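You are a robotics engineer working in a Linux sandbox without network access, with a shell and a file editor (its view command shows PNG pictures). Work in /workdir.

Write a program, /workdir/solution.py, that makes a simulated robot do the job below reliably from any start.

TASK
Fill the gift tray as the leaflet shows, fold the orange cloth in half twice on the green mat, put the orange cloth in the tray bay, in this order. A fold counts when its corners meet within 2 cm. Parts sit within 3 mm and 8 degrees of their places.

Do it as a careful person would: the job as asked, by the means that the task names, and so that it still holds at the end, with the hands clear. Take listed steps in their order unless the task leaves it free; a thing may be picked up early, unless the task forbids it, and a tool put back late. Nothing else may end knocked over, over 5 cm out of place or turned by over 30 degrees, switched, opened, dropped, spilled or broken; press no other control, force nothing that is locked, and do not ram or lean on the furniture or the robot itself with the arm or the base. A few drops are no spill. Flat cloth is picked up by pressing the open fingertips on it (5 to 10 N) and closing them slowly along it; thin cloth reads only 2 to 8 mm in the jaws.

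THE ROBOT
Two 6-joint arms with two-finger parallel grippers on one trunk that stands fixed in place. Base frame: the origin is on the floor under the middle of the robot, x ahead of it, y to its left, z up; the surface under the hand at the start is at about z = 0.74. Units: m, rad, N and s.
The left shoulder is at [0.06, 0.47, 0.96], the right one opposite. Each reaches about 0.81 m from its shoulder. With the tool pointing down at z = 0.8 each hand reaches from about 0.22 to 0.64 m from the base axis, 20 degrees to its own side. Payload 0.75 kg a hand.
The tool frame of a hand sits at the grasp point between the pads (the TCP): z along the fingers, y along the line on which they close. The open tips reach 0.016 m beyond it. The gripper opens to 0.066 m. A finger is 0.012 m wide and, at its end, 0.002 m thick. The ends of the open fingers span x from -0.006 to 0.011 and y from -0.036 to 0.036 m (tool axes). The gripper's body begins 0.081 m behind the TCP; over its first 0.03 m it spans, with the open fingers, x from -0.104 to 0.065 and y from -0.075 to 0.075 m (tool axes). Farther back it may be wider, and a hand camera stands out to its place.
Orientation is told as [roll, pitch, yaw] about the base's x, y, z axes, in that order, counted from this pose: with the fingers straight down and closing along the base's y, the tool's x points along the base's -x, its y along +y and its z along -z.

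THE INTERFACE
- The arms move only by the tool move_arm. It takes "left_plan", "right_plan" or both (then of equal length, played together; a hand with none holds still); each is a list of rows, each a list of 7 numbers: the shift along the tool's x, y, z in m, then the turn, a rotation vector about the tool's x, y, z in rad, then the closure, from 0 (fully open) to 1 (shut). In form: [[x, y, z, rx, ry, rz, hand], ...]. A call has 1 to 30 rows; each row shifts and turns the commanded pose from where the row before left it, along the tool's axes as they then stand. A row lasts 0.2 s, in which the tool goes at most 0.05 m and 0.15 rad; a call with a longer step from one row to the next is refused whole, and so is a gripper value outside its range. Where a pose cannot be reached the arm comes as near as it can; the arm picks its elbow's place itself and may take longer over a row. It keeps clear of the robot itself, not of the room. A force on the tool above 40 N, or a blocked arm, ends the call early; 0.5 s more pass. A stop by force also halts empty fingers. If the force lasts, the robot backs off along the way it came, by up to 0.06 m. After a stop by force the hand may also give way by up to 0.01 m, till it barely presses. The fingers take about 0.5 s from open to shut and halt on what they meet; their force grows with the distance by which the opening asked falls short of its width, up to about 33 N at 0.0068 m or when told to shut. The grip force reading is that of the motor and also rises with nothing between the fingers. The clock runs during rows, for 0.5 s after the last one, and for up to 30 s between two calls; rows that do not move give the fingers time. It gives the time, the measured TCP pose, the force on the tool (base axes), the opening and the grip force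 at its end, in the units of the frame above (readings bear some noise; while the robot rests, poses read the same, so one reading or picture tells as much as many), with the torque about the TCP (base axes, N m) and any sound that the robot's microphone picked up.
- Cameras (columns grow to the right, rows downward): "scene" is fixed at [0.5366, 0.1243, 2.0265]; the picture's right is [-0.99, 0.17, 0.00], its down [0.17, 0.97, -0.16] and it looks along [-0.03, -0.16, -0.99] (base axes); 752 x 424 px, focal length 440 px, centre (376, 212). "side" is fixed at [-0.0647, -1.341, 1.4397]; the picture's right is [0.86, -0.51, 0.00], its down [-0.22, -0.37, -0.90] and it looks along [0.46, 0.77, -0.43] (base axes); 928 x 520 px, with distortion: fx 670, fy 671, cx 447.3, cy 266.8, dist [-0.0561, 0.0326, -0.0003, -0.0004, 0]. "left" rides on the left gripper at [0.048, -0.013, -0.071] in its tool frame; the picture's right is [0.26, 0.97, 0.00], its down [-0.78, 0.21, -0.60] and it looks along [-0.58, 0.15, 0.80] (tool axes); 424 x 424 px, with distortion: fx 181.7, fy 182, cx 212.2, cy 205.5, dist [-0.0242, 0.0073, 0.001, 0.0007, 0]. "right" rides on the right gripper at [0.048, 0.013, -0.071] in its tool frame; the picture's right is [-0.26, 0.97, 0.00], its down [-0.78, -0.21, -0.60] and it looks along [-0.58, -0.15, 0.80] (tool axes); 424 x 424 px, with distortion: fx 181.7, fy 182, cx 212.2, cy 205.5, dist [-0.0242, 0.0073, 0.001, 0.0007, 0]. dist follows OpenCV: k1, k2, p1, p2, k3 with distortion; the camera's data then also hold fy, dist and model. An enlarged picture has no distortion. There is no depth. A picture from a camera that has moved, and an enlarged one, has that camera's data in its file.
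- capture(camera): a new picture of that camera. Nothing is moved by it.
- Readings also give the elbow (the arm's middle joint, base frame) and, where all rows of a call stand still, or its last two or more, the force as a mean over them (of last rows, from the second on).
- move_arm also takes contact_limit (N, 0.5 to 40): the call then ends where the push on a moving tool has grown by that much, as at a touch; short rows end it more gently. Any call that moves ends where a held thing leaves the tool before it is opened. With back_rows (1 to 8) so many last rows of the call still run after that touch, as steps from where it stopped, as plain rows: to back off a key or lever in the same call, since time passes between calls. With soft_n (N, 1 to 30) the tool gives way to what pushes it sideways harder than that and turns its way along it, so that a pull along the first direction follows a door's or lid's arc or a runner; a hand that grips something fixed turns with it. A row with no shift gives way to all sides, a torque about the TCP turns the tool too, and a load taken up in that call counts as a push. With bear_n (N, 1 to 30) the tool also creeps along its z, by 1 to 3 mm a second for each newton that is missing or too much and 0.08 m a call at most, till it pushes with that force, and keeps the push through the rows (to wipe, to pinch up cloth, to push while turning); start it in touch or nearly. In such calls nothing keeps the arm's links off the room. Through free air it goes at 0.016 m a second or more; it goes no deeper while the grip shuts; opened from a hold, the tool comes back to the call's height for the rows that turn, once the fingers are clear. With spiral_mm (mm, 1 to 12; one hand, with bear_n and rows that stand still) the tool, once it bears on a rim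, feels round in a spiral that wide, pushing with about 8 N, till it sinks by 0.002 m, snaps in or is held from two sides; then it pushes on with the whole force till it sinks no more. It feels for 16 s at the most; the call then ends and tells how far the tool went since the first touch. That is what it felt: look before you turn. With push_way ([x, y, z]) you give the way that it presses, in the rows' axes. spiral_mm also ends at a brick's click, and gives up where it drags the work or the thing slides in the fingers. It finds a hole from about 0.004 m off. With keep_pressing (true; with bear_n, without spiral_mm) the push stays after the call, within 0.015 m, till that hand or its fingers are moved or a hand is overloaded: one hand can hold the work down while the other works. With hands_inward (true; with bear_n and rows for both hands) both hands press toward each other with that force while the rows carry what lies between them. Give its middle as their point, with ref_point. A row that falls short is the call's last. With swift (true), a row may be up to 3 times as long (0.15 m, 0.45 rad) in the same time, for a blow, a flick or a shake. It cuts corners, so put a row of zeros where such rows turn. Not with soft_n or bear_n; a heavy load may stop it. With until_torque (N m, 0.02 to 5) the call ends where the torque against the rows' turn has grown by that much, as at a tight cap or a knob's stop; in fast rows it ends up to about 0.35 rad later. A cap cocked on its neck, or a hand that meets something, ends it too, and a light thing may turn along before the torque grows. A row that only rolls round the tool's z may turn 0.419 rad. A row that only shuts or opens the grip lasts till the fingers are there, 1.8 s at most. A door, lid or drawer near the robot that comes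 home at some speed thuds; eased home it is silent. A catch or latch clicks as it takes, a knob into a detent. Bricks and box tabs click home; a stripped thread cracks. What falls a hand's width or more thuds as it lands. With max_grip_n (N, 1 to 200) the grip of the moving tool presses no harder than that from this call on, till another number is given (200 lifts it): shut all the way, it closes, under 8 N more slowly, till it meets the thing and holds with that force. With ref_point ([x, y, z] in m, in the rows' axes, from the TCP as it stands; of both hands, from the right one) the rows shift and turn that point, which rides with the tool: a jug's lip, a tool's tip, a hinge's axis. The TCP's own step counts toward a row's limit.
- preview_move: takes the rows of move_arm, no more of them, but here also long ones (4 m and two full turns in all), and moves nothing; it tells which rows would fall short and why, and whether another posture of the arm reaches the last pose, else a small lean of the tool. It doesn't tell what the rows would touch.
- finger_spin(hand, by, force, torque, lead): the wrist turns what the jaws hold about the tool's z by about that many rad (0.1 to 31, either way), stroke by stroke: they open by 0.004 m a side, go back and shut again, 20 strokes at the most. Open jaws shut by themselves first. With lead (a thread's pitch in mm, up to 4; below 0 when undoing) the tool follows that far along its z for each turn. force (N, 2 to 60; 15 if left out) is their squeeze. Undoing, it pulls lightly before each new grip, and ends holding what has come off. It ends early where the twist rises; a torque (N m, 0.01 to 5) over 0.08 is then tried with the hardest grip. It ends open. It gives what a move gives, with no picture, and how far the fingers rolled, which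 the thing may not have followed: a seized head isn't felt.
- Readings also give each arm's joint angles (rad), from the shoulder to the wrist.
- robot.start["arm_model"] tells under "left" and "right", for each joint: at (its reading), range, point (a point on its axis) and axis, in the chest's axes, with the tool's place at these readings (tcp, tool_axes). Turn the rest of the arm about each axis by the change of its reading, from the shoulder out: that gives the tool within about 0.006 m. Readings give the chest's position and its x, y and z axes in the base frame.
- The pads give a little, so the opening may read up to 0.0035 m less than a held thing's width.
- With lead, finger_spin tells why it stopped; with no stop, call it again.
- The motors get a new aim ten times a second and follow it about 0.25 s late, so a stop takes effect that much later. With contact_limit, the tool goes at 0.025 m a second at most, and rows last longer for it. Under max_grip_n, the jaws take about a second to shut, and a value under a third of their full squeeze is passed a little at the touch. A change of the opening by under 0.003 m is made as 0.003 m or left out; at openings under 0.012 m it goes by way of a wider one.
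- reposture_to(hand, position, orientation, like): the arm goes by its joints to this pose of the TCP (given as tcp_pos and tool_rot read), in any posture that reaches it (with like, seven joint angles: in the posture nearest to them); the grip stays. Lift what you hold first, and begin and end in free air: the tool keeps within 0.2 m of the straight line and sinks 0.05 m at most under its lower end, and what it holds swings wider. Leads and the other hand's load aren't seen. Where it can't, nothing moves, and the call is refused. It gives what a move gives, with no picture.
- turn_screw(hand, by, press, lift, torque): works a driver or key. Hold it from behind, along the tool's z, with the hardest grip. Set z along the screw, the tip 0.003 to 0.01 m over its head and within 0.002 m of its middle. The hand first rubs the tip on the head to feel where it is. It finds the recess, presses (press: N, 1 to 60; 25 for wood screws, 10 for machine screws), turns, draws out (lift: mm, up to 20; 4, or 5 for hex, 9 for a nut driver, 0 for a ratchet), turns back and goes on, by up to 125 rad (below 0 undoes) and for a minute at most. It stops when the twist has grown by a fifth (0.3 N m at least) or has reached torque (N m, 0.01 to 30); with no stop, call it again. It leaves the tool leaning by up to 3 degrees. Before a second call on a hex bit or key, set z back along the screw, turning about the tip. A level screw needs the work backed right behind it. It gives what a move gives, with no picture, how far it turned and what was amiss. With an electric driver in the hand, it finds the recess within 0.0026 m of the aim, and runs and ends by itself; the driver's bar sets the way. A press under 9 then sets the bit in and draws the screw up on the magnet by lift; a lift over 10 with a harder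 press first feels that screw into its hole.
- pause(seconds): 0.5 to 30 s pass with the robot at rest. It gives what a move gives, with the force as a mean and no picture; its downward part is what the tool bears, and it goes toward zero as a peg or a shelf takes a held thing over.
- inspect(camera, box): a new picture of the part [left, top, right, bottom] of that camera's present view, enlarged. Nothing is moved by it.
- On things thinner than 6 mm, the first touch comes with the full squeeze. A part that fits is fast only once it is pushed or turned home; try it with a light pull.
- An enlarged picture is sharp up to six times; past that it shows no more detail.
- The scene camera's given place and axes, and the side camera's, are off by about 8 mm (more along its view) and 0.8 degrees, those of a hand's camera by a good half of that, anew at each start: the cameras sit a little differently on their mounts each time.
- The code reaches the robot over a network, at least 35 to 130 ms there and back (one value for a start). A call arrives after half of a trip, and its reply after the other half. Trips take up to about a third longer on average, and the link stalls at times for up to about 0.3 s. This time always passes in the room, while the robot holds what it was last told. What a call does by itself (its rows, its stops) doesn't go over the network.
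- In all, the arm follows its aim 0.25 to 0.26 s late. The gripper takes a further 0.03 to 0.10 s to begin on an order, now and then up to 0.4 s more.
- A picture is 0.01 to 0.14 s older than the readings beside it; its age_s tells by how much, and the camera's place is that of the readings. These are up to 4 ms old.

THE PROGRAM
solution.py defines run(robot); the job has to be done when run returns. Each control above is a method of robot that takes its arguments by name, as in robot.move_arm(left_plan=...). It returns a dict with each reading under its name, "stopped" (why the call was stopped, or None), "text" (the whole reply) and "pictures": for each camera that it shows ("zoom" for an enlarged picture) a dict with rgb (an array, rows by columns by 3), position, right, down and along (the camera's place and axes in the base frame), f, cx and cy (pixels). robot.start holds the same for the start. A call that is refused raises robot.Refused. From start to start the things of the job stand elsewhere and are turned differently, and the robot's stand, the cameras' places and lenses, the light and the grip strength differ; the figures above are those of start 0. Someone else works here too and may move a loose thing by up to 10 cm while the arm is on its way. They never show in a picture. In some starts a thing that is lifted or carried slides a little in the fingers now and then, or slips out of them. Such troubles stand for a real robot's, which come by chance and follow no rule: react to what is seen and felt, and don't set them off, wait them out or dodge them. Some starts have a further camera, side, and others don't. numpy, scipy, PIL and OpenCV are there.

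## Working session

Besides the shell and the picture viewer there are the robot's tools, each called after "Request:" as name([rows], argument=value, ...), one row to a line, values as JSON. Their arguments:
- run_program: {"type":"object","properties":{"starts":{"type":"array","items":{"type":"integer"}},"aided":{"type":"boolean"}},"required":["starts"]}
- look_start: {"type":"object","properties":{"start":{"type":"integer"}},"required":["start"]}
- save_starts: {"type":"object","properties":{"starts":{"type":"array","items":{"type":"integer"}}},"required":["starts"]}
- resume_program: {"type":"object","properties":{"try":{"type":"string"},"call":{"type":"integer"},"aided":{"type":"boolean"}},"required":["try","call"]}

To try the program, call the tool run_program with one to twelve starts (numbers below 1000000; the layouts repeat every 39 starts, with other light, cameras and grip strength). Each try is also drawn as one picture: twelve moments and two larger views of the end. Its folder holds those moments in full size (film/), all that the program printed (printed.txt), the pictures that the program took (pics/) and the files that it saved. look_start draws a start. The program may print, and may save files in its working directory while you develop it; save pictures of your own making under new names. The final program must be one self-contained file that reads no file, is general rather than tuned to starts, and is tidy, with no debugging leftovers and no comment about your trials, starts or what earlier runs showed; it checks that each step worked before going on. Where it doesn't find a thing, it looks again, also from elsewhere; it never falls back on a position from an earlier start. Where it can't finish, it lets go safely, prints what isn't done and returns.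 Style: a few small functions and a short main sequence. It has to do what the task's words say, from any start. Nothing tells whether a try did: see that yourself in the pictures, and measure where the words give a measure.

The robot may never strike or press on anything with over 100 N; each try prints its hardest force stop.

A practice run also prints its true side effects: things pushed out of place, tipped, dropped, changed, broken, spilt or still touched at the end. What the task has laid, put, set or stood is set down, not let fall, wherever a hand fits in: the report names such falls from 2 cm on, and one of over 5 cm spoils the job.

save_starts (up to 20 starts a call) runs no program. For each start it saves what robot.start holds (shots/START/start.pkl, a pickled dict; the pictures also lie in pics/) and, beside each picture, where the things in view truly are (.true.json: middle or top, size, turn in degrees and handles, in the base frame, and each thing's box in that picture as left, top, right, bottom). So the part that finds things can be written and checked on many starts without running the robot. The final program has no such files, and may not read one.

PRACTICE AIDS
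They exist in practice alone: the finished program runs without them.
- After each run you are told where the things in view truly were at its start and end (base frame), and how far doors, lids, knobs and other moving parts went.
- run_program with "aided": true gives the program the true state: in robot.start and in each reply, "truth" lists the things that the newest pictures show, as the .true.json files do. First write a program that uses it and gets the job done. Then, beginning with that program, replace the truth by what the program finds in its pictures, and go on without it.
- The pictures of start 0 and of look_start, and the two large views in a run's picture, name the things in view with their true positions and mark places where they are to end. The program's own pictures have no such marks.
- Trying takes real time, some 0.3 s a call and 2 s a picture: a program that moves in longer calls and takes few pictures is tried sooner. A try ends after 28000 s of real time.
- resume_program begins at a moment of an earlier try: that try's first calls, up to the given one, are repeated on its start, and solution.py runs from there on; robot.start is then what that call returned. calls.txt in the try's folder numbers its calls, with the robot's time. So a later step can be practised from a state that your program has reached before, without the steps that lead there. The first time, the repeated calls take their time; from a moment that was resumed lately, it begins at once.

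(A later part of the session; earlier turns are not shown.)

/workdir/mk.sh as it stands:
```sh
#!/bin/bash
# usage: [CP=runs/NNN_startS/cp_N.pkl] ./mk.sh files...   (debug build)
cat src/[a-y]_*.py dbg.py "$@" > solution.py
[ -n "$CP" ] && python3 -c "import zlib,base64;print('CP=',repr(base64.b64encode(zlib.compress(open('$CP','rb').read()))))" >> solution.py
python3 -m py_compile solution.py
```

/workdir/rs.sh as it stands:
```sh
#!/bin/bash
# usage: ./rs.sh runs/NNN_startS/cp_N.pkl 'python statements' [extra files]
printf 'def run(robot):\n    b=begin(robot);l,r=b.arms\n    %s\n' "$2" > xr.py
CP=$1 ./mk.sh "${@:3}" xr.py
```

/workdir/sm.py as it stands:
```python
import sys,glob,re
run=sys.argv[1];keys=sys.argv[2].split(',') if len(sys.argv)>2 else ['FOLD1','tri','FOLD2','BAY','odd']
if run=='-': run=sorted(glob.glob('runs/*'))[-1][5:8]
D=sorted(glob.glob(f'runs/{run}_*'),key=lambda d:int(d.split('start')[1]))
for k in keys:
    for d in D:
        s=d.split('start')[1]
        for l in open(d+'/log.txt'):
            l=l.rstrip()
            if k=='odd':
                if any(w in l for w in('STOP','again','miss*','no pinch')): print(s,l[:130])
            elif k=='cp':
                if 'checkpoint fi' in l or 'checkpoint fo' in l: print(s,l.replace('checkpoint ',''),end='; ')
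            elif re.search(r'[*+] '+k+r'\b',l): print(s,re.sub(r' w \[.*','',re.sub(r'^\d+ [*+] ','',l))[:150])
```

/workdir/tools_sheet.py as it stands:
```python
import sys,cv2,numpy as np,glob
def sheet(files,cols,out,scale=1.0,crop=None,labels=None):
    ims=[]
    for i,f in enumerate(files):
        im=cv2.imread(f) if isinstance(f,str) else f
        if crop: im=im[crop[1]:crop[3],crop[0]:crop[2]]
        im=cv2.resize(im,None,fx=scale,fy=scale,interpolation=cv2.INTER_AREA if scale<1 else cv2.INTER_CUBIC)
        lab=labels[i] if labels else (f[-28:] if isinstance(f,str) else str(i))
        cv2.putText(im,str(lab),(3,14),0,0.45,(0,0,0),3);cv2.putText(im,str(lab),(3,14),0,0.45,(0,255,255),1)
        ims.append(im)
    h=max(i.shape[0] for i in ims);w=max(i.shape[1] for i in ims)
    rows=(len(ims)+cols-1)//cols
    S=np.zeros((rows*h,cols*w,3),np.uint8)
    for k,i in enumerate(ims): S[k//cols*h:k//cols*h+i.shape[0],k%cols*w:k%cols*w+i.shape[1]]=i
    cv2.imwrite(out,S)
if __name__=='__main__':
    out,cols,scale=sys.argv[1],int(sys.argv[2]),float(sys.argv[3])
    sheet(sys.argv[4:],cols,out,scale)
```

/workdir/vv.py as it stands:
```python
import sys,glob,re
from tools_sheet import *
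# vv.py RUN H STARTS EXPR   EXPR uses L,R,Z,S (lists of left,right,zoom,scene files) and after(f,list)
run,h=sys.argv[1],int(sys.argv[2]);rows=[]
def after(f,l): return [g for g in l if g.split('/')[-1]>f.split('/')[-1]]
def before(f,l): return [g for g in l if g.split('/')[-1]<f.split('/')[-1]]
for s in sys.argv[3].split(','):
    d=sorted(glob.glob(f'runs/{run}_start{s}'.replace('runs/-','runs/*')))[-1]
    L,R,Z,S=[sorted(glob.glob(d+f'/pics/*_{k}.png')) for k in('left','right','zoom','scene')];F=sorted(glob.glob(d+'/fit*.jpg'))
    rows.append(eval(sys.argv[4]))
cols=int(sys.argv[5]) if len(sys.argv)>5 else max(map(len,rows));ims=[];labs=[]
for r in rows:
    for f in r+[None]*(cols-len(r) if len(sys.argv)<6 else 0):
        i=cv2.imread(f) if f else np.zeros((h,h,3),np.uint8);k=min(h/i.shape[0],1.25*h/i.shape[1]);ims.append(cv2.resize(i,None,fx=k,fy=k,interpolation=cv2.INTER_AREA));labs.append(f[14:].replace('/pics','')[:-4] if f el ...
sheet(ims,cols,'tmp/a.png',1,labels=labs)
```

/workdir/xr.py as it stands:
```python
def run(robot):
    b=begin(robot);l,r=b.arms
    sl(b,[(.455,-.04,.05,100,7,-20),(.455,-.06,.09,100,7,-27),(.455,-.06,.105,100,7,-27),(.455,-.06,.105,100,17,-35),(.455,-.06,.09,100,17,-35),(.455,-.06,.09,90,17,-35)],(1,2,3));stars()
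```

Request:
run_program(starts=[2,3,4,5,6,7,8,10,21,26,30,37], aided=true)

```text
start 2: the program ran to its end; ended at 353 s after 256 calls; force stops 0; side effects: gift cloth is still touched; picture: runs/145_start2/film.png
truly, at the start (base frame, m): incense stand middle [0.601, -0.203, 0.757], turned -21.0 degrees; blue powder jar middle [0.372, -0.249, 0.765], turned -67.0 degrees; brass bell middle [0.476, -0.261, 0.779], turned 106.0 degrees; green powder jar middle [0.256, -0.228, 0.765], turned 7.0 degrees; brass candlestick middle [0.311, -0.165, 0.763], turned -98.0 degrees; white candle middle [0.548, -0.214, 0.765], turned -125.0 degrees; stubby incense stick middle [0.307, -0.244, 0.758], turned 132.0 degrees; orange cloth middle [0.407, 0.073, 0.742], its own corners [[0.226, 0.225, 0.74], [0.249, -0.104, 0.74], [0.588, -0.081, 0.74], [0.565, 0.249, 0.74]], 100% lying open; green mat top [0.547, -0.13, 0.74], turned -90.0 degrees; tray bay top [0.365, -0.435, 0.745], turned -90.0 degrees; red-lined gift tray middle [0.396, -0.435, 0.752], turned -90.0 degrees
truly, at the end (base frame, m): incense stand middle [0.512, -0.34, 0.769], turned -111.0 degrees; blue powder jar middle [0.511, -0.382, 0.777], turned -68.0 degrees; brass bell middle [0.511, -0.432, 0.791], turned 105.0 degrees; green powder jar middle [0.511, -0.48, 0.777], turned 100.0 degrees; brass candlestick middle [0.512, -0.526, 0.775], turned -98.0 degrees; white candle middle [0.513, -0.526, 0.807], turned -125.0 degrees; stubby incense stick middle [0.512, -0.34, 0.792], turned 127.0 degrees; orange cloth middle [0.413, 0.045, 0.759], its own corners [[0.333, 0.207, 0.741], [0.371, -0.111, 0.741], [0.393, -0.101, 0.74], [0.338, 0.2, 0.74]], 39% lying open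; green mat top [0.547, -0.13, 0.74], turned -90.0 degrees; tray bay top [0.365, -0.435, 0.745], turned -90.0 degrees; red-lined gift tray middle [0.396, -0.435, 0.752], turned -90.0 degrees; leaflet middle [0.789, -0.344, 0.873], turned -88.0 degrees
truly, parts that move: floor fan vanes turns from 0 (shut) to 180 (open) degrees: 0 at the start, 0 to 0 on the way, 0 at the end; teal box lid flap turns from 90 (shut) to 0 (open) degrees: 0 at the start, 0 to 0 on the way, 0 at the end
the doubled cloth's corner could not be taken

start 3: the program ran to its end; ended at 431 s after 286 calls; force stops 0; side effects: none; picture: runs/145_start3/film.png
truly, at the start (base frame, m): incense stand middle [0.62, -0.163, 0.757], turned -153.0 degrees; blue powder jar middle [0.48, -0.106, 0.765], turned 157.0 degrees; brass bell middle [0.618, -0.253, 0.779], turned -177.0 degrees; green powder jar middle [0.402, -0.19, 0.765], turned -41.0 degrees; brass candlestick middle [0.265, -0.113, 0.763], turned -52.0 degrees; white candle middle [0.465, -0.172, 0.765], turned 46.0 degrees; stubby incense stick middle [0.464, -0.232, 0.758], turned 93.0 degrees; orange cloth middle [0.448, 0.125, 0.742], its own corners [[0.253, 0.258, 0.74], [0.308, -0.067, 0.74], [0.644, -0.01, 0.74], [0.588, 0.316, 0.74]], 100% lying open; green mat top [0.547, -0.08, 0.74], turned -90.0 degrees; tray bay top [0.365, -0.385, 0.745], turned -90.0 degrees; red-lined gift tray middle [0.396, -0.385, 0.752], turned -90.0 degrees; leaflet middle [0.757, -0.158, 0.873], turned -89.0 degrees
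truly, at the end (base frame, m): incense stand middle [0.513, -0.291, 0.769], turned 119.0 degrees; blue powder jar middle [0.512, -0.332, 0.777], turned 157.0 degrees; brass bell middle [0.512, -0.382, 0.791], turned 94.0 degrees; green powder jar middle [0.513, -0.43, 0.777], turned -27.0 degrees; brass candlestick middle [0.513, -0.476, 0.775], turned -52.0 degrees; white candle middle [0.513, -0.475, 0.807], turned 46.0 degrees; stubby incense stick middle [0.512, -0.291, 0.792], turned 93.0 degrees; orange cloth middle [0.367, -0.372, 0.753], its own corners [[0.322, -0.305, 0.748], [0.304, -0.319, 0.745], [0.309, -0.297, 0.745], [0.325, -0.321, 0.745]], 14% lying open; green mat top [0.547, -0.08, 0.74], turned -90.0 degrees; tray bay top [0.365, -0.385, 0.745], turned -90.0 degrees; gold parcel middle [0.337, -0.775, 0.757], turned -85.0 degrees; wick packet middle [0.447, -0.775, 0.755], turned -93.0 degrees; floor fan vanes middle [0.447, 0.785, 0.99], turned to 0.0 degrees (shut 0.0, open 180.0); red-lined gift tray middle [0.396, -0.385, 0.752], turned -90.0 degrees; teal box lid flap middle [0.412, -0.883, 0.741], turned to 0.0 degrees (shut 90.0, open 0.0)
truly, parts that move: floor fan vanes turns from 0 (shut) to 180 (open) degrees: 0 at the start, 0 to 0 on the way, 0 at the end; teal box lid flap turns from 90 (shut) to 0 (open) degrees: 0 at the start, 0 to 0 on the way, 0 at the end

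start 4: the program ran to its end; ended at 403 s after 256 calls; force stops 0; side effects: none; picture: runs/145_start4/film.png
truly, at the start (base frame, m): incense stand middle [0.59, -0.137, 0.757], turned 95.0 degrees; blue powder jar middle [0.322, -0.124, 0.765], turned 82.0 degrees; brass bell middle [0.39, -0.111, 0.779], turned -34.0 degrees; green powder jar middle [0.518, -0.048, 0.765], turned -55.0 degrees; brass candlestick middle [0.321, -0.058, 0.763], turned -177.0 degrees; white candle middle [0.411, -0.001, 0.765], turned 153.0 degrees; stubby incense stick middle [0.364, 0.001, 0.758], turned -146.0 degrees; orange cloth middle [0.451, 0.258, 0.742], its own corners [[0.299, 0.439, 0.74], [0.265, 0.111, 0.74], [0.603, 0.075, 0.74], [0.637, 0.404, 0.74]], 100% lying open; green mat top [0.547, 0.02, 0.74], turned -90.0 degrees; tray bay top [0.365, -0.285, 0.745], turned -90.0 degrees; red-lined gift tray middle [0.396, -0.285, 0.752], turned -90.0 degrees
truly, at the end (base frame, m): incense stand middle [0.513, -0.19, 0.769], turned -13.0 degrees; blue powder jar middle [0.511, -0.233, 0.777], turned -57.0 degrees; brass bell middle [0.512, -0.282, 0.791], turned -34.0 degrees; green powder jar middle [0.513, -0.33, 0.777], turned -26.0 degrees; brass candlestick middle [0.513, -0.376, 0.775], turned -178.0 degrees; white candle middle [0.514, -0.376, 0.807], turned 148.0 degrees; stubby incense stick middle [0.513, -0.19, 0.792], turned 151.0 degrees; orange cloth middle [0.348, -0.279, 0.755], its own corners [[0.296, -0.231, 0.746], [0.304, -0.216, 0.761], [0.269, -0.229, 0.781], [0.312, -0.231, 0.745]], 18% lying open; green mat top [0.547, 0.02, 0.74], turned -90.0 degrees; tray bay top [0.365, -0.285, 0.745], turned -90.0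 degrees; gold parcel middle [0.337, -0.675, 0.757], turned -85.0 degrees; wick packet middle [0.447, -0.675, 0.755], turned -93.0 degrees; teal box lid flap middle [0.412, -0.783, 0.741], turned to 0.0 degrees (shut 90.0, open 0.0); teal box left lid wing middle [0.275, -0.896, 0.741], turned to 0.0 degrees (shut 90.0, open 0.0); teal box lid middle [0.412, -0.9, 0.741], turned to 0.0 degrees (shut 90.0, open 0.0)
truly, parts that move: teal box lid flap turns from 90 (shut) to 0 (open) degrees: 0 at the start, 0 to 0 on the way, 0 at the end; teal box left lid wing turns from 90 (shut) to 0 (open) degrees: 0 at the start, 0 to 0 on the way, 0 at the end; teal box lid turns from 90 (shut) to 0 (open) degrees: 0 at the start, 0 to 0 on the way, 0 at the end

start 5: the program ran to its end; ended at 415 s after 269 calls; force stops 0; side effects: none; picture: runs/145_start5/film.png
truly, at the start (base frame, m): incense stand middle [0.571, -0.185, 0.757], turned -166.0 degrees; blue powder jar middle [0.32, -0.198, 0.765], turned -90.0 degrees; brass bell middle [0.617, -0.125, 0.779], turned -62.0 degrees; green powder jar middle [0.441, -0.178, 0.765], turned 174.0 degrees; brass candlestick middle [0.299, -0.141, 0.763], turned -158.0 degrees; white candle middle [0.416, -0.128, 0.765], turned -14.0 degrees; stubby incense stick middle [0.486, -0.141, 0.758], turned 44.0 degrees; orange cloth middle [0.451, 0.092, 0.742], its own corners [[0.266, 0.24, 0.74], [0.297, -0.089, 0.74], [0.636, -0.057, 0.74], [0.604, 0.272, 0.74]], 100% lying open; green mat top [0.547, -0.08, 0.74], turned -90.0 degrees; tray bay top [0.365, -0.385, 0.745], turned -90.0 degrees; red-lined gift tray middle [0.396, -0.385, 0.752], turned -90.0 degrees; leaflet middle [0.772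, -0.26, 0.873], turned -94.0 degrees
truly, at the end (base frame, m): incense stand middle [0.512, -0.291, 0.769], turned -146.0 degrees; blue powder jar middle [0.513, -0.332, 0.777], turned -91.0 degrees; brass bell middle [0.513, -0.382, 0.791], turned 172.0 degrees; green powder jar middle [0.513, -0.43, 0.777], turned 174.0 degrees; brass candlestick middle [0.513, -0.476, 0.775], turned -159.0 degrees; white candle middle [0.513, -0.475, 0.807], turned -14.0 degrees; stubby incense stick middle [0.512, -0.291, 0.792], turned 45.0 degrees; orange cloth middle [0.351, -0.368, 0.752], its own corners [[0.288, -0.298, 0.746], [0.29, -0.314, 0.746], [0.277, -0.318, 0.745], [0.297, -0.29, 0.745]], 19% lying open; green mat top [0.547, -0.08, 0.74], turned -90.0 degrees; tray bay top [0.365, -0.385, 0.745], turned -90.0 degrees; gold parcel middle [0.337, -0.775, 0.757], turned -85.0 degrees; wick packet middle [0.447, -0.775, 0.755], turned -93.0 degrees; floor fan vanes middle [0.447, 0.785, 0.99], turned to 0.0 degrees (shut 0.0, open 180.0); red-lined gift tray middle [0.396, -0.385, 0.752], turned -90.0 degrees; teal box lid flap middle [0.412, -0.883, 0.741], turned to 0.0 degrees (shut 90.0, open 0.0)
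truly, parts that move: floor fan vanes turns from 0 (shut) to 180 (open) degrees: 0 at the start, 0 to 0 on the way, 0 at the end; teal box lid flap turns from 90 (shut) to 0 (open) degrees: 0 at the start, 0 to 0 on the way, 0 at the end

start 6: the program ran to its end; ended at 385 s after 252 calls; force stops 0; side effects: none; picture: runs/145_start6/film.png
truly, at the start (base frame, m): incense stand middle [0.583, -0.206, 0.757], turned 158.0 degrees; blue powder jar middle [0.515, -0.076, 0.765], turned 161.0 degrees; brass bell middle [0.507, 0.001, 0.779], turned 74.0 degrees; green powder jar middle [0.447, -0.069, 0.765], turned 55.0 degrees; brass candlestick middle [0.306, -0.057, 0.763], turned 82.0 degrees; white candle middle [0.371, -0.026, 0.765], turned 142.0 degrees; stubby incense stick middle [0.591, -0.039, 0.758], turned 166.0 degrees; orange cloth middle [0.452, 0.245, 0.742], its own corners [[0.303, 0.429, 0.74], [0.263, 0.101, 0.74], [0.601, 0.06, 0.74], [0.641, 0.388, 0.74]], 100% lying open; green mat top [0.547, 0.02, 0.74], turned -90.0 degrees; tray bay top [0.365, -0.285, 0.745], turned -90.0 degrees; red-lined gift tray middle [0.396, -0.285, 0.752], turned -90.0 degrees
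truly, at the end (base frame, m): incense stand middle [0.512, -0.192, 0.769], turned 98.0 degrees; blue powder jar middle [0.512, -0.232, 0.777], turned 175.0 degrees; brass bell middle [0.512, -0.282, 0.791], turned -48.0 degrees; green powder jar middle [0.513, -0.331, 0.777], turned 55.0 degrees; brass candlestick middle [0.511, -0.377, 0.775], turned 82.0 degrees; white candle middle [0.512, -0.377, 0.807], turned 142.0 degrees; stubby incense stick middle [0.513, -0.192, 0.792], turned 76.0 degrees; orange cloth middle [0.334, -0.25, 0.759], its own corners [[0.249, -0.184, 0.745], [0.238, -0.214, 0.764], [0.246, -0.253, 0.779], [0.322, -0.206, 0.745]], 18% lying open; green mat top [0.547, 0.02, 0.74], turned -90.0 degrees; tray bay top [0.365, -0.285, 0.745], turned -90.0 degrees; gold parcel middle [0.337, -0.675, 0.757], turned -85.0 degrees; wick packet middle [0.447, -0.675, 0.755], turned -93.0 degrees; teal box lid flap middle [0.412, -0.783, 0.741], turned to 0.0 degrees (shut 90.0, open 0.0); teal box left lid wing middle [0.275, -0.896, 0.741], turned to 0.0 degrees (shut 90.0, open 0.0); teal box lid middle [0.412, -0.9, 0.741], turned to 0.0 degrees (shut 90.0, open 0.0)
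truly, parts that move: teal box lid flap turns from 90 (shut) to 0 (open) degrees: 0 at the start, 0 to 0 on the way, 0 at the end; teal box left lid wing turns from 90 (shut) to 0 (open) degrees: 0 at the start, 0 to 0 on the way, 0 at the end; teal box lid turns from 90 (shut) to 0 (open) degrees: 0 at the start, 0 to 0 on the way, 0 at the end

start 7: the program ran to its end; ended at 384 s after 249 calls; force stops 0; side effects: none; picture: runs/145_start7/film.png
truly, at the start (base frame, m): incense stand middle [0.546, -0.181, 0.757], turned -30.0 degrees; blue powder jar middle [0.379, -0.103, 0.765], turned 17.0 degrees; brass bell middle [0.618, -0.109, 0.779], turned -124.0 degrees; green powder jar middle [0.47, -0.202, 0.765], turned 163.0 degrees; brass candlestick middle [0.455, -0.122, 0.763], turned -78.0 degrees; white candle middle [0.314, -0.145, 0.765], turned 74.0 degrees; stubby incense stick middle [0.633, -0.212, 0.758], turned -41.0 degrees; orange cloth middle [0.491, 0.099, 0.742], its own corners [[0.31, 0.251, 0.74], [0.333, -0.078, 0.74], [0.672, -0.055, 0.74], [0.649, 0.275, 0.74]], 100% lying open; green mat top [0.547, -0.08, 0.74], turned -90.0 degrees; tray bay top [0.365, -0.385, 0.745], turned -90.0 degrees; red-lined gift tray middle [0.396, -0.385, 0.752], turned -90.0 degrees
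truly, at the end (base frame, m): incense stand middle [0.512, -0.291, 0.769], turned -30.0 degrees; blue powder jar middle [0.512, -0.333, 0.777], turned 17.0 degrees; brass bell middle [0.511, -0.382, 0.791], turned 129.0 degrees; green powder jar middle [0.513, -0.431, 0.777], turned 164.0 degrees; brass candlestick middle [0.512, -0.478, 0.775], turned -78.0 degrees; white candle middle [0.512, -0.477, 0.807], turned 74.0 degrees; stubby incense stick middle [0.513, -0.291, 0.792], turned -163.0 degrees; orange cloth middle [0.351, -0.373, 0.752], its own corners [[0.285, -0.308, 0.747], [0.285, -0.315, 0.746], [0.275, -0.31, 0.745], [0.295, -0.309, 0.745]], 19% lying open; green mat top [0.547, -0.08, 0.74], turned -90.0 degrees; tray bay top [0.365, -0.385, 0.745], turned -90.0 degrees; gold parcel middle [0.337, -0.775, 0.757], turned -85.0 degrees; wick packet middle [0.447, -0.775, 0.755], turned -93.0 degrees; floor fan vanes middle [0.447, 0.784, 0.99], turned to 0.0 degrees (shut 0.0, open 180.0); red-lined gift tray middle [0.396, -0.385, 0.752], turned -90.0 degrees; teal box lid flap middle [0.412, -0.883, 0.741], turned to 0.0 degrees (shut 90.0, open 0.0)
truly, parts that move: floor fan vanes turns from 0 (shut) to 180 (open) degrees: 0 at the start, 0 to 0 on the way, 0 at the end; teal box lid flap turns from 90 (shut) to 0 (open) degrees: 0 at the start, 0 to 0 on the way, 0 at the end

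start 8: the program ran to its end; ended at 376 s after 274 calls; force stops 0; side effects: gift cloth is still touched; picture: runs/145_start8/film.png
truly, at the start (base frame, m): incense stand middle [0.596, -0.095, 0.757], turned 161.0 degrees; blue powder jar middle [0.394, -0.145, 0.765], turned -51.0 degrees; brass bell middle [0.511, -0.171, 0.779], turned -92.0 degrees; green powder jar middle [0.437, -0.217, 0.765], turned 135.0 degrees; brass candlestick middle [0.368, -0.21, 0.763], turned 116.0 degrees; white candle middle [0.586, -0.235, 0.765], turned 67.0 degrees; stubby incense stick middle [0.305, -0.158, 0.758], turned 50.0 degrees; orange cloth middle [0.426, 0.134, 0.742], its own corners [[0.266, 0.308, 0.74], [0.246, -0.021, 0.74], [0.586, -0.042, 0.74], [0.605, 0.288, 0.74]], 100% lying open; green mat top [0.547, -0.08, 0.74], turned -90.0 degrees; tray bay top [0.365, -0.385, 0.745], turned -90.0 degrees; red-lined gift tray middle [0.396, -0.385, 0.752], turned -90.0 degrees; leaflet middle [0.772, -0.271, 0.873], turned -84.0 degrees
truly, at the end (base frame, m): incense stand middle [0.513, -0.291, 0.769], turned 29.0 degrees; blue powder jar middle [0.512, -0.331, 0.777], turned -51.0 degrees; brass bell middle [0.512, -0.382, 0.791], turned -92.0 degrees; green powder jar middle [0.513, -0.431, 0.777], turned 135.0 degrees; brass candlestick middle [0.512, -0.478, 0.775], turned 121.0 degrees; white candle middle [0.512, -0.477, 0.807], turned 67.0 degrees; stubby incense stick middle [0.513, -0.291, 0.792], turned 55.0 degrees; orange cloth middle [0.414, 0.045, 0.759], its own corners [[0.338, 0.207, 0.741], [0.366, -0.111, 0.747], [0.371, -0.108, 0.751], [0.333, 0.199, 0.74]], 37% lying open; green mat top [0.547, -0.08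, 0.74], turned -90.0 degrees; tray bay top [0.365, -0.385, 0.745], turned -90.0 degrees; red-lined gift tray middle [0.396, -0.385, 0.752], turned -90.0 degrees; leaflet middle [0.772, -0.271, 0.873], turned -84.0 degrees
truly, parts that move: floor fan vanes turns from 0 (shut) to 180 (open) degrees: 0 at the start, 0 to 0 on the way, 0 at the end; teal box lid flap turns from 90 (shut) to 0 (open) degrees: 0 at the start, 0 to 0 on the way, 0 at the end
the doubled cloth's corner could not be taken

start 10: the program ran to its end; ended at 341 s after 262 calls; force stops 0; side effects: gift cloth is still touched; picture: runs/145_start10/film.png
truly, at the start (base frame, m): incense stand middle [0.627, -0.197, 0.757], turned 24.0 degrees; blue powder jar middle [0.541, -0.144, 0.765], turned 61.0 degrees; brass bell middle [0.46, -0.102, 0.779], turned -118.0 degrees; green powder jar middle [0.437, -0.186, 0.765], turned 178.0 degrees; brass candlestick middle [0.341, -0.19, 0.763], turned -173.0 degrees; white candle middle [0.496, -0.208, 0.765], turned 152.0 degrees; stubby incense stick middle [0.576, -0.222, 0.758], turned -118.0 degrees; orange cloth middle [0.398, 0.139, 0.742], its own corners [[0.218, 0.293, 0.74], [0.238, -0.036, 0.74], [0.577, -0.017, 0.74], [0.558, 0.313, 0.74]], 100% lying open; green mat top [0.547, -0.08, 0.74], turned -90.0 degrees; tray bay top [0.365, -0.385, 0.745], turned -90.0 degrees; red-lined gift tray middle [0.396, -0.385, 0.752], turned -90.0 degrees
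truly, at the end (base frame, m): incense stand middle [0.512, -0.291, 0.769], turned -81.0 degrees; blue powder jar middle [0.511, -0.332, 0.777], turned 60.0 degrees; brass bell middle [0.511, -0.382, 0.791], turned -119.0 degrees; green powder jar middle [0.513, -0.431, 0.777], turned -169.0 degrees; brass candlestick middle [0.512, -0.477, 0.775], turned -173.0 degrees; white candle middle [0.512, -0.477, 0.807], turned 151.0 degrees; stubby incense stick middle [0.512, -0.291, 0.792], turned -119.0 degrees; orange cloth middle [0.408, 0.049, 0.757], its own corners [[0.329, 0.212, 0.74], [0.36, -0.103, 0.743], [0.38, -0.107, 0.744], [0.322, 0.203, 0.74]], 41% lying open; green mat top [0.547, -0.08, 0.74], turned -90.0 degrees; tray bay top [0.365, -0.385, 0.745], turned -90.0 degrees; red-lined gift tray middle [0.396, -0.385, 0.752], turned -90.0 degrees; leaflet middle [0.78, -0.278, 0.873], turned -92.0 degrees
truly, parts that move: floor fan vanes turns from 0 (shut) to 180 (open) degrees: 0 at the start, 0 to 0 on the way, 0 at the end; teal box lid flap turns from 90 (shut) to 0 (open) degrees: 0 at the start, 0 to 0 on the way, 0 at the end
the doubled cloth's corner could not be taken

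start 21: the program ran to its end; ended at 136 s after 95 calls; force stops 0; side effects: none; picture: runs/145_start21/film.png
truly, at the start (base frame, m): incense stand middle [0.586, -0.159, 0.757], turned -109.0 degrees; blue powder jar middle [0.254, -0.215, 0.765], turned -44.0 degrees; brass bell middle [0.452, -0.237, 0.779], turned -36.0 degrees; green powder jar middle [0.527, -0.233, 0.765], turned 28.0 degrees; brass candlestick middle [0.275, -0.154, 0.763], turned 95.0 degrees; white candle middle [0.37, -0.26, 0.765], turned -4.0 degrees; stubby incense stick middle [0.513, -0.284, 0.758], turned -85.0 degrees; orange cloth middle [0.483, 0.07, 0.742], its own corners [[0.296, 0.215, 0.74], [0.332, -0.113, 0.74], [0.67, -0.077, 0.74], [0.634, 0.252, 0.74]], 100% lying open; green mat top [0.547, -0.13, 0.74], turned -90.0 degrees; tray bay top [0.365, -0.435, 0.745], turned -90.0 degrees; red-lined gift tray middle [0.396, -0.435, 0.752], turned -90.0 degrees
truly, at the end (base frame, m): incense stand middle [0.513, -0.342, 0.769], turned 175.0 degrees; blue powder jar middle [0.513, -0.382, 0.777], turned 80.0 degrees; brass bell middle [0.452, -0.237, 0.779], turned -36.0 degrees; green powder jar middle [0.527, -0.233, 0.765], turned 28.0 degrees; brass candlestick middle [0.228, -0.678, 0.763], turned 1.0 degrees; white candle middle [0.37, -0.26, 0.765], turned -4.0 degrees; stubby incense stick middle [0.513, -0.284, 0.758], turned -85.0 degrees; orange cloth middle [0.483, 0.07, 0.742], its own corners [[0.296, 0.215, 0.74], [0.332, -0.113, 0.74], [0.67, -0.077, 0.74], [0.634, 0.252, 0.74]], 100% lying open; green mat top [0.547, -0.13, 0.74], turned -90.0 degrees; tray bay top [0.365, -0.435, 0.745], turned -90.0 degrees; gold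 parcel middle [0.337, -0.825, 0.757], turned -85.0 degrees; floor fan vanes middle [0.447, 0.734, 0.99], turned to 0.0 degrees (shut 0.0, open 180.0); red-lined gift tray middle [0.396, -0.435, 0.752], turned -90.0 degrees; wick packet middle [0.447, -0.825, 0.755], turned -93.0 degrees; teal box lid flap middle [0.412, -0.933, 0.741], turned to 0.0 degrees (shut 90.0, open 0.0)
truly, parts that move: floor fan vanes turns from 0 (shut) to 180 (open) degrees: 0 at the start, 0 to 0 on the way, 0 at the end; teal box lid flap turns from 90 (shut) to 0 (open) degrees: 0 at the start, 0 to 0 on the way, 0 at the end
the candlestick is not in its place

start 26: the program ran to its end; ended at 395 s after 288 calls; force stops 0; side effects: gift cloth is still touched; picture: runs/145_start26/film.png
truly, at the start (base frame, m): incense stand middle [0.64, -0.279, 0.757], turned 61.0 degrees; blue powder jar middle [0.573, -0.253, 0.765], turned -34.0 degrees; brass bell middle [0.311, -0.193, 0.779], turned 134.0 degrees; green powder jar middle [0.404, -0.229, 0.765], turned 25.0 degrees; brass candlestick middle [0.429, -0.147, 0.763], turned -25.0 degrees; white candle middle [0.499, -0.204, 0.765], turned -28.0 degrees; stubby incense stick middle [0.668, -0.196, 0.758], turned -98.0 degrees; orange cloth middle [0.529, 0.063, 0.742], its own corners [[0.359, 0.227, 0.74], [0.359, -0.102, 0.74], [0.699, -0.103, 0.74], [0.699, 0.227, 0.74]], 100% lying open; green mat top [0.597, -0.13, 0.74], turned -90.0 degrees; tray bay top [0.415, -0.435, 0.745], turned -90.0 degrees; red-lined gift tray middle [0.446, -0.435, 0.752], turned -90.0 degrees
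truly, at the end (base frame, m): incense stand middle [0.561, -0.341, 0.769], turned -10.0 degrees; blue powder jar middle [0.561, -0.383, 0.777], turned -34.0 degrees; brass bell middle [0.562, -0.432, 0.791], turned 134.0 degrees; green powder jar middle [0.563, -0.481, 0.777], turned 25.0 degrees; brass candlestick middle [0.563, -0.527, 0.775], turned -26.0 degrees; white candle middle [0.563, -0.526, 0.807], turned -25.0 degrees; stubby incense stick middle [0.561, -0.341, 0.792], turned 171.0 degrees; orange cloth middle [0.41, 0.036, 0.758], its own corners [[0.331, 0.197, 0.741], [0.363, -0.117, 0.74], [0.382, -0.116, 0.742], [0.327, 0.188, 0.74]], 38% lying open; green mat top [0.597, -0.13, 0.74], turned -90.0 degrees; tray bay top [0.415, -0.435, 0.745], turned -90.0 degrees; red-lined gift tray middle [0.446, -0.435, 0.752], turned -90.0 degrees
truly, parts that move: floor fan vanes turns from 0 (shut) to 180 (open) degrees: 0 at the start, 0 to 0 on the way, 0 at the end; teal box lid flap turns from 90 (shut) to 0 (open) degrees: 0 at the start, 0 to 0 on the way, 0 at the end
the doubled cloth's corner could not be taken

start 30: the program ran to its end; ended at 390 s after 254 calls; force stops 0; side effects: none; picture: runs/145_start30/film.png
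truly, at the start (base frame, m): incense stand middle [0.526, -0.207, 0.757], turned -169.0 degrees; blue powder jar middle [0.605, -0.418, 0.765], turned 145.0 degrees; brass bell middle [0.572, -0.301, 0.779], turned 139.0 degrees; green powder jar middle [0.358, -0.265, 0.765], turned -14.0 degrees; brass candlestick middle [0.279, -0.298, 0.763], turned -128.0 degrees; white candle middle [0.461, -0.225, 0.765], turned -2.0 degrees; stubby incense stick middle [0.427, -0.302, 0.758], turned 3.0 degrees; orange cloth middle [0.439, 0.009, 0.742], its own corners [[0.257, 0.16, 0.74], [0.282, -0.168, 0.74], [0.621, -0.144, 0.74], [0.596, 0.185, 0.74]], 100% lying open; green mat top [0.547, -0.18, 0.74], turned -90.0 degrees; tray bay top [0.365, -0.485, 0.745], turned -90.0 degrees; red-lined gift tray middle [0.396, -0.485, 0.752], turned -90.0 degrees; leaflet middle [0.768, -0.468, 0.873], turned -82.0 degrees
truly, at the end (base frame, m): incense stand middle [0.513, -0.391, 0.769], turned -169.0 degrees; blue powder jar middle [0.512, -0.433, 0.777], turned 145.0 degrees; brass bell middle [0.512, -0.482, 0.791], turned 139.0 degrees; green powder jar middle [0.512, -0.531, 0.777], turned -14.0 degrees; brass candlestick middle [0.513, -0.578, 0.775], turned -128.0 degrees; white candle middle [0.513, -0.577, 0.807], turned -2.0 degrees; stubby incense stick middle [0.513, -0.39, 0.792], turned 7.0 degrees; orange cloth middle [0.346, -0.473, 0.753], its own corners [[0.284, -0.427, 0.745], [0.272, -0.427, 0.745], [0.264, -0.43, 0.745], [0.29, -0.425, 0.745]], 17% lying open; green mat top [0.547, -0.18, 0.74], turned -90.0 degrees; tray bay top [0.365, -0.485, 0.745], turned -90.0 degrees; floor fan vanes middle [0.447, 0.684, 0.99], turned to 0.0 degrees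 (shut 0.0, open 180.0); red-lined gift tray middle [0.396, -0.485, 0.752], turned -90.0 degrees; gold parcel middle [0.337, -0.875, 0.757], turned -85.0 degrees; wick packet middle [0.447, -0.875, 0.755], turned -93.0 degrees
truly, parts that move: floor fan vanes turns from 0 (shut) to 180 (open) degrees: 0 at the start, 0 to 0 on the way, 0 at the end; teal box lid flap turns from 90 (shut) to 0 (open) degrees: 0 at the start, 0 to 0 on the way, 0 at the end

start 37: the program ran to its end; ended at 415 s after 278 calls; force stops 0; side effects: none; picture: runs/145_start37/film.png
truly, at the start (base frame, m): incense stand middle [0.612, -0.227, 0.757], turned 54.0 degrees; blue powder jar middle [0.353, -0.111, 0.765], turned 151.0 degrees; brass bell middle [0.451, -0.144, 0.779], turned -65.0 degrees; green powder jar middle [0.58, -0.1, 0.765], turned 102.0 degrees; brass candlestick middle [0.271, -0.143, 0.763], turned -175.0 degrees; white candle middle [0.367, -0.216, 0.765], turned 24.0 degrees; stubby incense stick middle [0.325, -0.173, 0.758], turned -76.0 degrees; orange cloth middle [0.453, 0.147, 0.742], its own corners [[0.332, 0.35, 0.74], [0.246, 0.032, 0.74], [0.574, -0.058, 0.74], [0.66, 0.261, 0.74]], 100% lying open; green mat top [0.547, -0.08, 0.74], turned -90.0 degrees; tray bay top [0.365, -0.385, 0.745], turned -90.0 degrees; red-lined gift tray middle [0.396, -0.385, 0.752], turned -90.0 degrees; leaflet middle [0.777, -0.313, 0.873], turned -84.0 degrees
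truly, at the end (base frame, m): incense stand middle [0.513, -0.291, 0.769], turned -20.0 degrees; blue powder jar middle [0.512, -0.331, 0.777], turned 151.0 degrees; brass bell middle [0.512, -0.382, 0.791], turned -65.0 degrees; green powder jar middle [0.512, -0.43, 0.777], turned 147.0 degrees; brass candlestick middle [0.512, -0.476, 0.775], turned -174.0 degrees; white candle middle [0.512, -0.476, 0.807], turned 24.0 degrees; stubby incense stick middle [0.513, -0.29, 0.792], turned -78.0 degrees; orange cloth middle [0.353, -0.373, 0.751], its own corners [[0.285, -0.32, 0.745], [0.272, -0.291, 0.745], [0.263, -0.29, 0.748], [0.285, -0.336, 0.745]], 22% lying open; green mat top [0.547, -0.08, 0.74], turned -90.0 degrees; tray bay top [0.365, -0.385, 0.745], turned -90.0 degrees; gold parcel middle [0.337, -0.775, 0.757], turned -85.0 degrees; wick packet middle [0.447, -0.775, 0.755], turned -93.0 degrees; floor fan vanes middle [0.447, 0.785, 0.99], turned to 0.0 degrees (shut 0.0, open 180.0); red-lined gift tray middle [0.396, -0.385, 0.752], turned -90.0 degrees; teal box lid flap middle [0.412, -0.883, 0.741], turned to 0.0 degrees (shut 90.0, open 0.0)
truly, parts that move: floor fan vanes turns from 0 (shut) to 180 (open) degrees: 0 at the start, 0 to 0 on the way, 0 at the end; teal box lid flap turns from 90 (shut) to 0 (open) degrees: 0 at the start, 0 to 0 on the way, 0 at the end
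```

```bash
cd /workdir; python3 sm.py -
```

```text
2 FOLD1 0.292 right (318,-34,0) (-3,5,0) left (307,304,1) (-6,4,1)
3 FOLD1 0.291 right (328,-26,1) (-1,11,1) left (318,312,1) (6,7,1)
4 FOLD1 0.294 right (310,-34,1) (1,5,1) left (296,304,1) (9,5,2)
5 FOLD1 0.293 right (306,-30,1) (7,3,1) left (297,310,0) (2,3,0)
6 FOLD1 0.290 right (318,-28,1) (-8,9,1) left (314,309,1) (-2,10,1)
7 FOLD1 0.291 right (309,-32,1) (0,8,1) left (296,304,0) (2,1,0)
8 FOLD1 0.288 right (313,-27,1) (2,5,1) left (308,309,1) (5,6,1)
10 FOLD1 0.286 right (321,-27,0) (-8,12,0) left (299,311,1) (10,12,1)
26 FOLD1 0.289 right (320,-34,1) (-3,7,1) left (299,303,1) (4,6,1)
30 FOLD1 0.295 right (319,-26,1) (-6,7,1) left (310,308,1) (-7,-2,1)
37 FOLD1 0.290 right (310,-30,1) (3,5,1) left (304,308,2) (9,6,-1)
2 tri 3 (-12,9,3) C2 (380,-120,0) C1 (-10,4,0)
2 tri 3 (-20,9,-1) C2 (383,-115,3) C1 (-17,2,-3)
2 tri 3 (-28,12,3) C2 (385,-111,2) C1 (-18,-1,-2)
2 tri 3 (-34,10,0) C2 (391,-108,0) C1 (-22,-5,2)
3 tri 3 (2,2,0) C2 (360,-120,44) C1 (-4,10,-10)
4 tri 3 (-4,6,7) C2 (359,-128,21) C1 (-3,4,4)
5 tri 3 (-2,5,5) C2 (354,-125,18) C1 (-3,4,5)
6 tri 3 (-11,5,-10) C2 (372,-126,22) C1 (-8,5,-7)
7 tri 3 (0,4,-4) C2 (354,-125,28) C1 (-5,7,-6)
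8 tri 3 (-11,10,0) C2 (379,-116,0) C1 (-7,4,0)
8 tri 3 (-12,10,-7) C2 (373,-116,6) C1 (-8,4,-5)
8 tri 3 (-18,14,-6) C2 (374,-110,6) C1 (-6,1,-4)
8 tri 3 (-17,11,-12) C2 (376,-110,7) C1 (-6,-1,-2)
10 tri 3 (-27,4,1) C2 (387,-111,0) C1 (-22,5,0)
10 tri 3 (-26,10,0) C2 (380,-112,3) C1 (-19,9,-3)
10 tri 3 (-34,22,-2) C2 (383,-113,3) C1 (-18,13,-3)
10 tri 3 (-35,11,0) C2 (385,-106,1) C1 (-21,3,1)
26 tri 3 (-10,11,2) C2 (374,-119,0) C1 (-10,6,0)
26 tri 3 (-25,11,3) C2 (380,-116,0) C1 (-20,0,0)
26 tri 3 (-29,13,2) C2 (381,-116,1) C1 (-16,-2,-1)
26 tri 3 (-24,10,-5) C2 (382,-119,4) C1 (-15,-1,-4)
30 tri 3 (-5,2,-8) C2 (358,-117,28) C1 (-6,4,-5)
37 tri 3 (-2,6,3) C2 (354,-123,28) C1 (-2,6,-3)
3 FOLD2 C3 (331,169,0) (11,14,0) (-10,3,0) (-7,19,0) max 23 open 0.2
4 FOLD2 C3 (324,158,0) (9,9,1) (-7,26,12) (21,34,3) max 40 open 0.24
5 FOLD2 C3 (325,178,0) (-1,3,1) (3,-6,1) (1,-9,2) max 12 open 0.23
6 FOLD2 C3 (342,175,0) (-4,14,1) (-14,10,0) (-3,20,1) max 20 open 0.21
7 FOLD2 C3 (324,183,1) (4,4,0) (-1,-1,6) (3,8,4) max 10 open 0.24
30 FOLD2 C3 (332,165,0) (-5,0,1) (-5,18,0) (4,22,9) max 25 open 0.21
37 FOLD2 C3 (320,150,1) (10,17,-1) (2,53,-1) (3,60,4) max 60 open 0.26
3 BAY C3 (325,-321,5) (-3,16,3) (-21,2,0) (-16,24,0) max 28 open 0.14
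4 BAY C3 (312,-231,5) (-16,0,1) (-8,15,16) (-43,2,36) max 56 open 0.18
5 BAY C3 (297,-290,5) (-9,-8,1) (-7,-24,1) (-20,-28,0) max 34 open 0.19
6 BAY C3 (322,-206,5) (-73,22,0) (-84,-8,19) (-76,-47,34) max 95 open 0.18
7 BAY C3 (295,-309,5) (-10,1,2) (-10,-6,1) (-20,-1,0) max 20 open 0.2
30 BAY C3 (290,-425,5) (-6,-2,0) (-18,-2,0) (-26,-5,0) max 26 open 0.17
37 BAY C3 (285,-336,5) (0,16,0) (-13,45,0) (-22,46,3) max 51 open 0.22
3 38 again blue jar 0.0514
3 113 again bell 0.029
3 157 miss* stick
3 217 * no pinch [0.0, 0.0018]
5 151 miss* stick
7 230 STOP?  left hand out of reach, approached as far as the arm can: row 4 (row 4: the arm would meet the robot's body; short by 0
21 38 STOP?  right hand out of reach, approached as far as the arm can: row 22 (row 22: the arm can't take that pose from this postur
21 73 again candlestick 0.0418
21 76 again candlestick 0.0422
21 79 again candlestick 0.0422
21 82 again candlestick 0.0422
21 85 again candlestick 0.0422
21 88 again candlestick 0.0422
21 91 again candlestick 0.0422
26 64 again candlestick 0.0423
26 140 miss* bell
37 162 miss* stick
37 259 STOP?  left hand out of reach, approached as far as the arm can: row 3 (row 3: the arm would meet the robot's body; short by 0
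```

```bash
cd /workdir; python3 sm.py - cp; echo; for s in 2 8 10 26 3 7 30 37; do echo -n "$s side: "; ls runs/145_start$s/pics | grep -c side; done; cat >> vv.py <<'E'
E
sed -i 's/^    rows.append(eval(sys.argv\[4\]))/    CPS={l.split()[2]:int(l.split()[0]) for l in open(d+"\/log.txt") if "checkpoint " in l and len(l.split())>2};rows.append(eval(sys.argv[4]))/' vv.py; python3 vv.py 145 230 2,8,10,26,3,7,30,37 '[f for f in F if int(f[-7:-4])>CPS["fold1"]][:3]' 6
```

```text
2 168 filled; 2 195 fold1; 3 195 filled; 3 233 fold1; 3 271 fold2; 4 176 filled; 4 203 fold1; 4 241 fold2; 5 189 filled; 5 216 fold1; 5 254 fold2; 6 172 filled; 6 199 fold1; 6 237 fold2; 7 169 filled; 7 196 fold1; 7 234 fold2; 8 186 filled; 8 213 fold1; 10 174 filled; 10 201 fold1; 26 200 filled; 26 227 fold1; 30 174 filled; 30 201 fold1; 30 239 fold2; 37 198 filled; 37 225 fold1; 37 263 fold2; 
2 side: 4
8 side: 4
10 side: 4
26 side: 4
3 side: 4
7 side: 4
30 side: 4
37 side: 4
```

View /workdir/tmp/a.png

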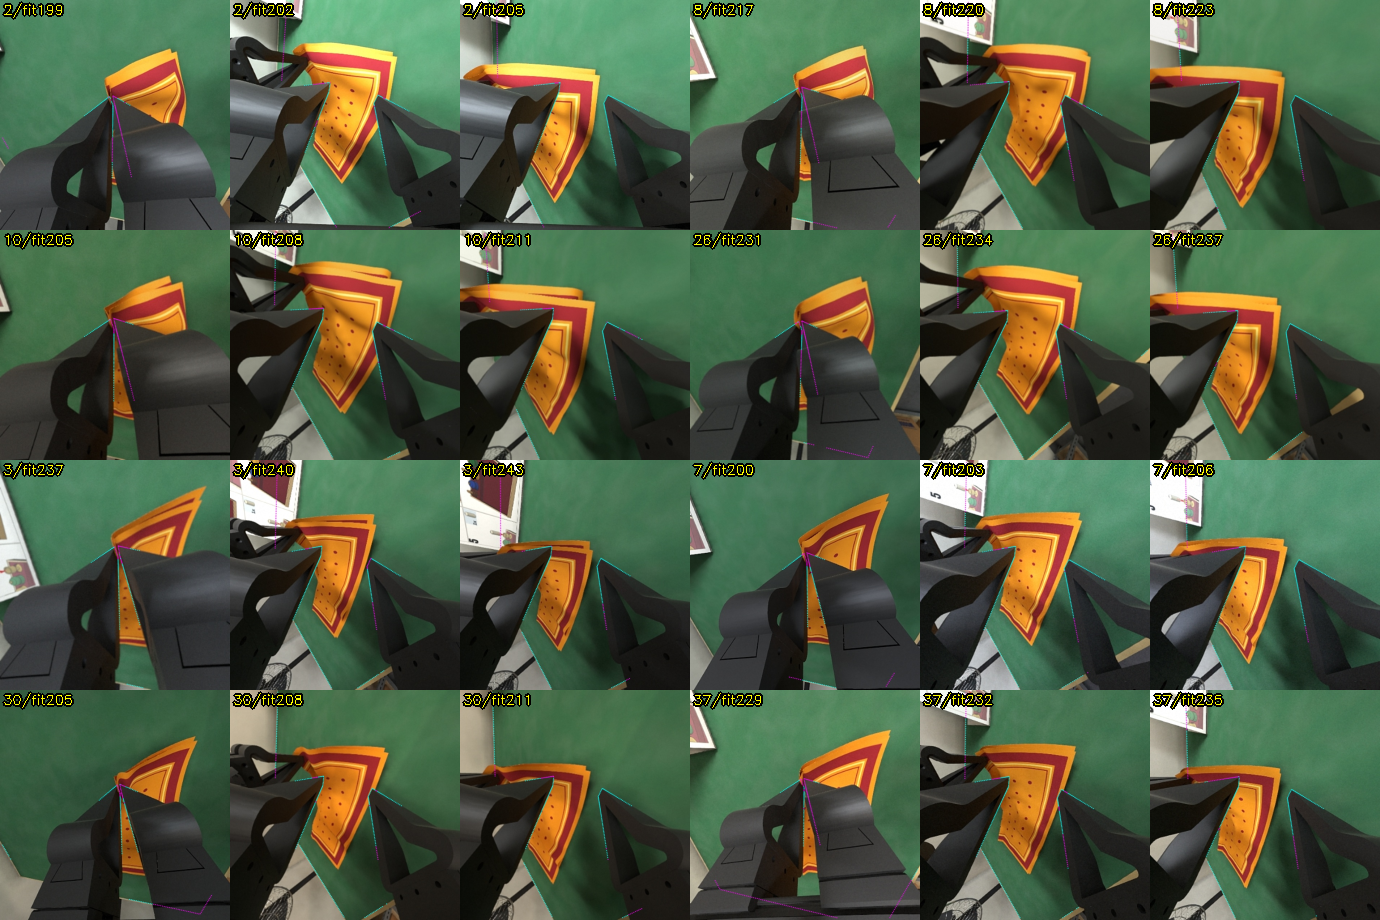

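```bash
cd /workdir; ./rs.sh runs/145_start10/cp_201.pkl 'sl(b,[(.45,-.04,.045,118,13,-20),(.45,-.055,.07,125,15,-25),(.45,-.06,.085,125,16,-27),(.45,-.06,.1,125,16,-27),(.45,-.06,.085,140,18,-27),(.45,-.06,.085,110,14,-27)],(1,2,4));stars()' v1.py
```

```text
(no output)
```

Request:
resume_program(try="145_start10", call=201, aided=true)

```text
start 10: the program ran to its end; ended at 292 s after 16 calls; force stops 0; side effects: gift cloth is still touched; picture: runs/146_start10/film.png
truly, at the start (base frame, m): incense stand middle [0.627, -0.197, 0.757], turned 24.0 degrees; blue powder jar middle [0.541, -0.144, 0.765], turned 61.0 degrees; brass bell middle [0.46, -0.102, 0.779], turned -118.0 degrees; green powder jar middle [0.437, -0.186, 0.765], turned 178.0 degrees; brass candlestick middle [0.341, -0.19, 0.763], turned -173.0 degrees; white candle middle [0.496, -0.208, 0.765], turned 152.0 degrees; stubby incense stick middle [0.576, -0.222, 0.758], turned -118.0 degrees; orange cloth middle [0.398, 0.139, 0.742], its own corners [[0.218, 0.293, 0.74], [0.238, -0.036, 0.74], [0.577, -0.017, 0.74], [0.558, 0.313, 0.74]], 100% lying open; green mat top [0.547, -0.08, 0.74], turned -90.0 degrees; tray bay top [0.365, -0.385, 0.745], turned -90.0 degrees; red-lined gift tray middle [0.396, -0.385, 0.752], turned -90.0 degrees
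truly, at the end (base frame, m): incense stand middle [0.512, -0.291, 0.769], turned -81.0 degrees; blue powder jar middle [0.511, -0.332, 0.777], turned 60.0 degrees; brass bell middle [0.511, -0.382, 0.791], turned -119.0 degrees; green powder jar middle [0.513, -0.431, 0.777], turned -169.0 degrees; brass candlestick middle [0.512, -0.477, 0.775], turned -173.0 degrees; white candle middle [0.512, -0.477, 0.807], turned 151.0 degrees; stubby incense stick middle [0.512, -0.291, 0.792], turned -119.0 degrees; orange cloth middle [0.409, 0.059, 0.753], its own corners [[0.333, 0.227, 0.741], [0.342, -0.108, 0.761], [0.356, -0.118, 0.759], [0.323, 0.216, 0.74]], 43% lying open; green mat top [0.547, -0.08, 0.74], turned -90.0 degrees; tray bay top [0.365, -0.385, 0.745], turned -90.0 degrees; red-lined gift tray middle [0.396, -0.385, 0.752], turned -90.0 degrees; floor fan vanes middle [0.447, 0.785, 0.99], turned to 0.0 degrees (shut 0.0, open 180.0); leaflet middle [0.78, -0.278, 0.873], turned -92.0 degrees
truly, parts that move: floor fan vanes turns from 0 (shut) to 180 (open) degrees: 0 at the start, 0 to 0 on the way, 0 at the end; teal box lid flap turns from 90 (shut) to 0 (open) degrees: 0 at the start, 0 to 0 on the way, 0 at the end
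203 * (0.45, -0.04, 0.045, 118, 13, -20) 0.592 K (334,-73,4) (-10,12,-4) J (313,264)
205 * (0.45, -0.055, 0.07, 125, 15, -25) 0.596 K (342,-91,22) (-8,9,-8) J (320,244)
209 * (0.45, -0.06, 0.085, 125, 16, -27) 0.597 K (344,-102,35) (-7,7,-9) J (322,231)
212 * (0.45, -0.06, 0.1, 125, 16, -27) 0.599 K (349,-109,43) (-7,7,-10) J (322,222)
214 * (0.45, -0.06, 0.085, 140, 18, -27) 0.602 K (349,-114,30) (-8,7,-7) J (323,217)
217 * (0.45, -0.06, 0.085, 110, 14, -27) 0.592 K (357,-118,19) (-15,10,2) J (323,216)
```

```bash
cd /workdir; python3 vv.py - 280 10 'Z[-3:]'
```

```text
(no output)
```

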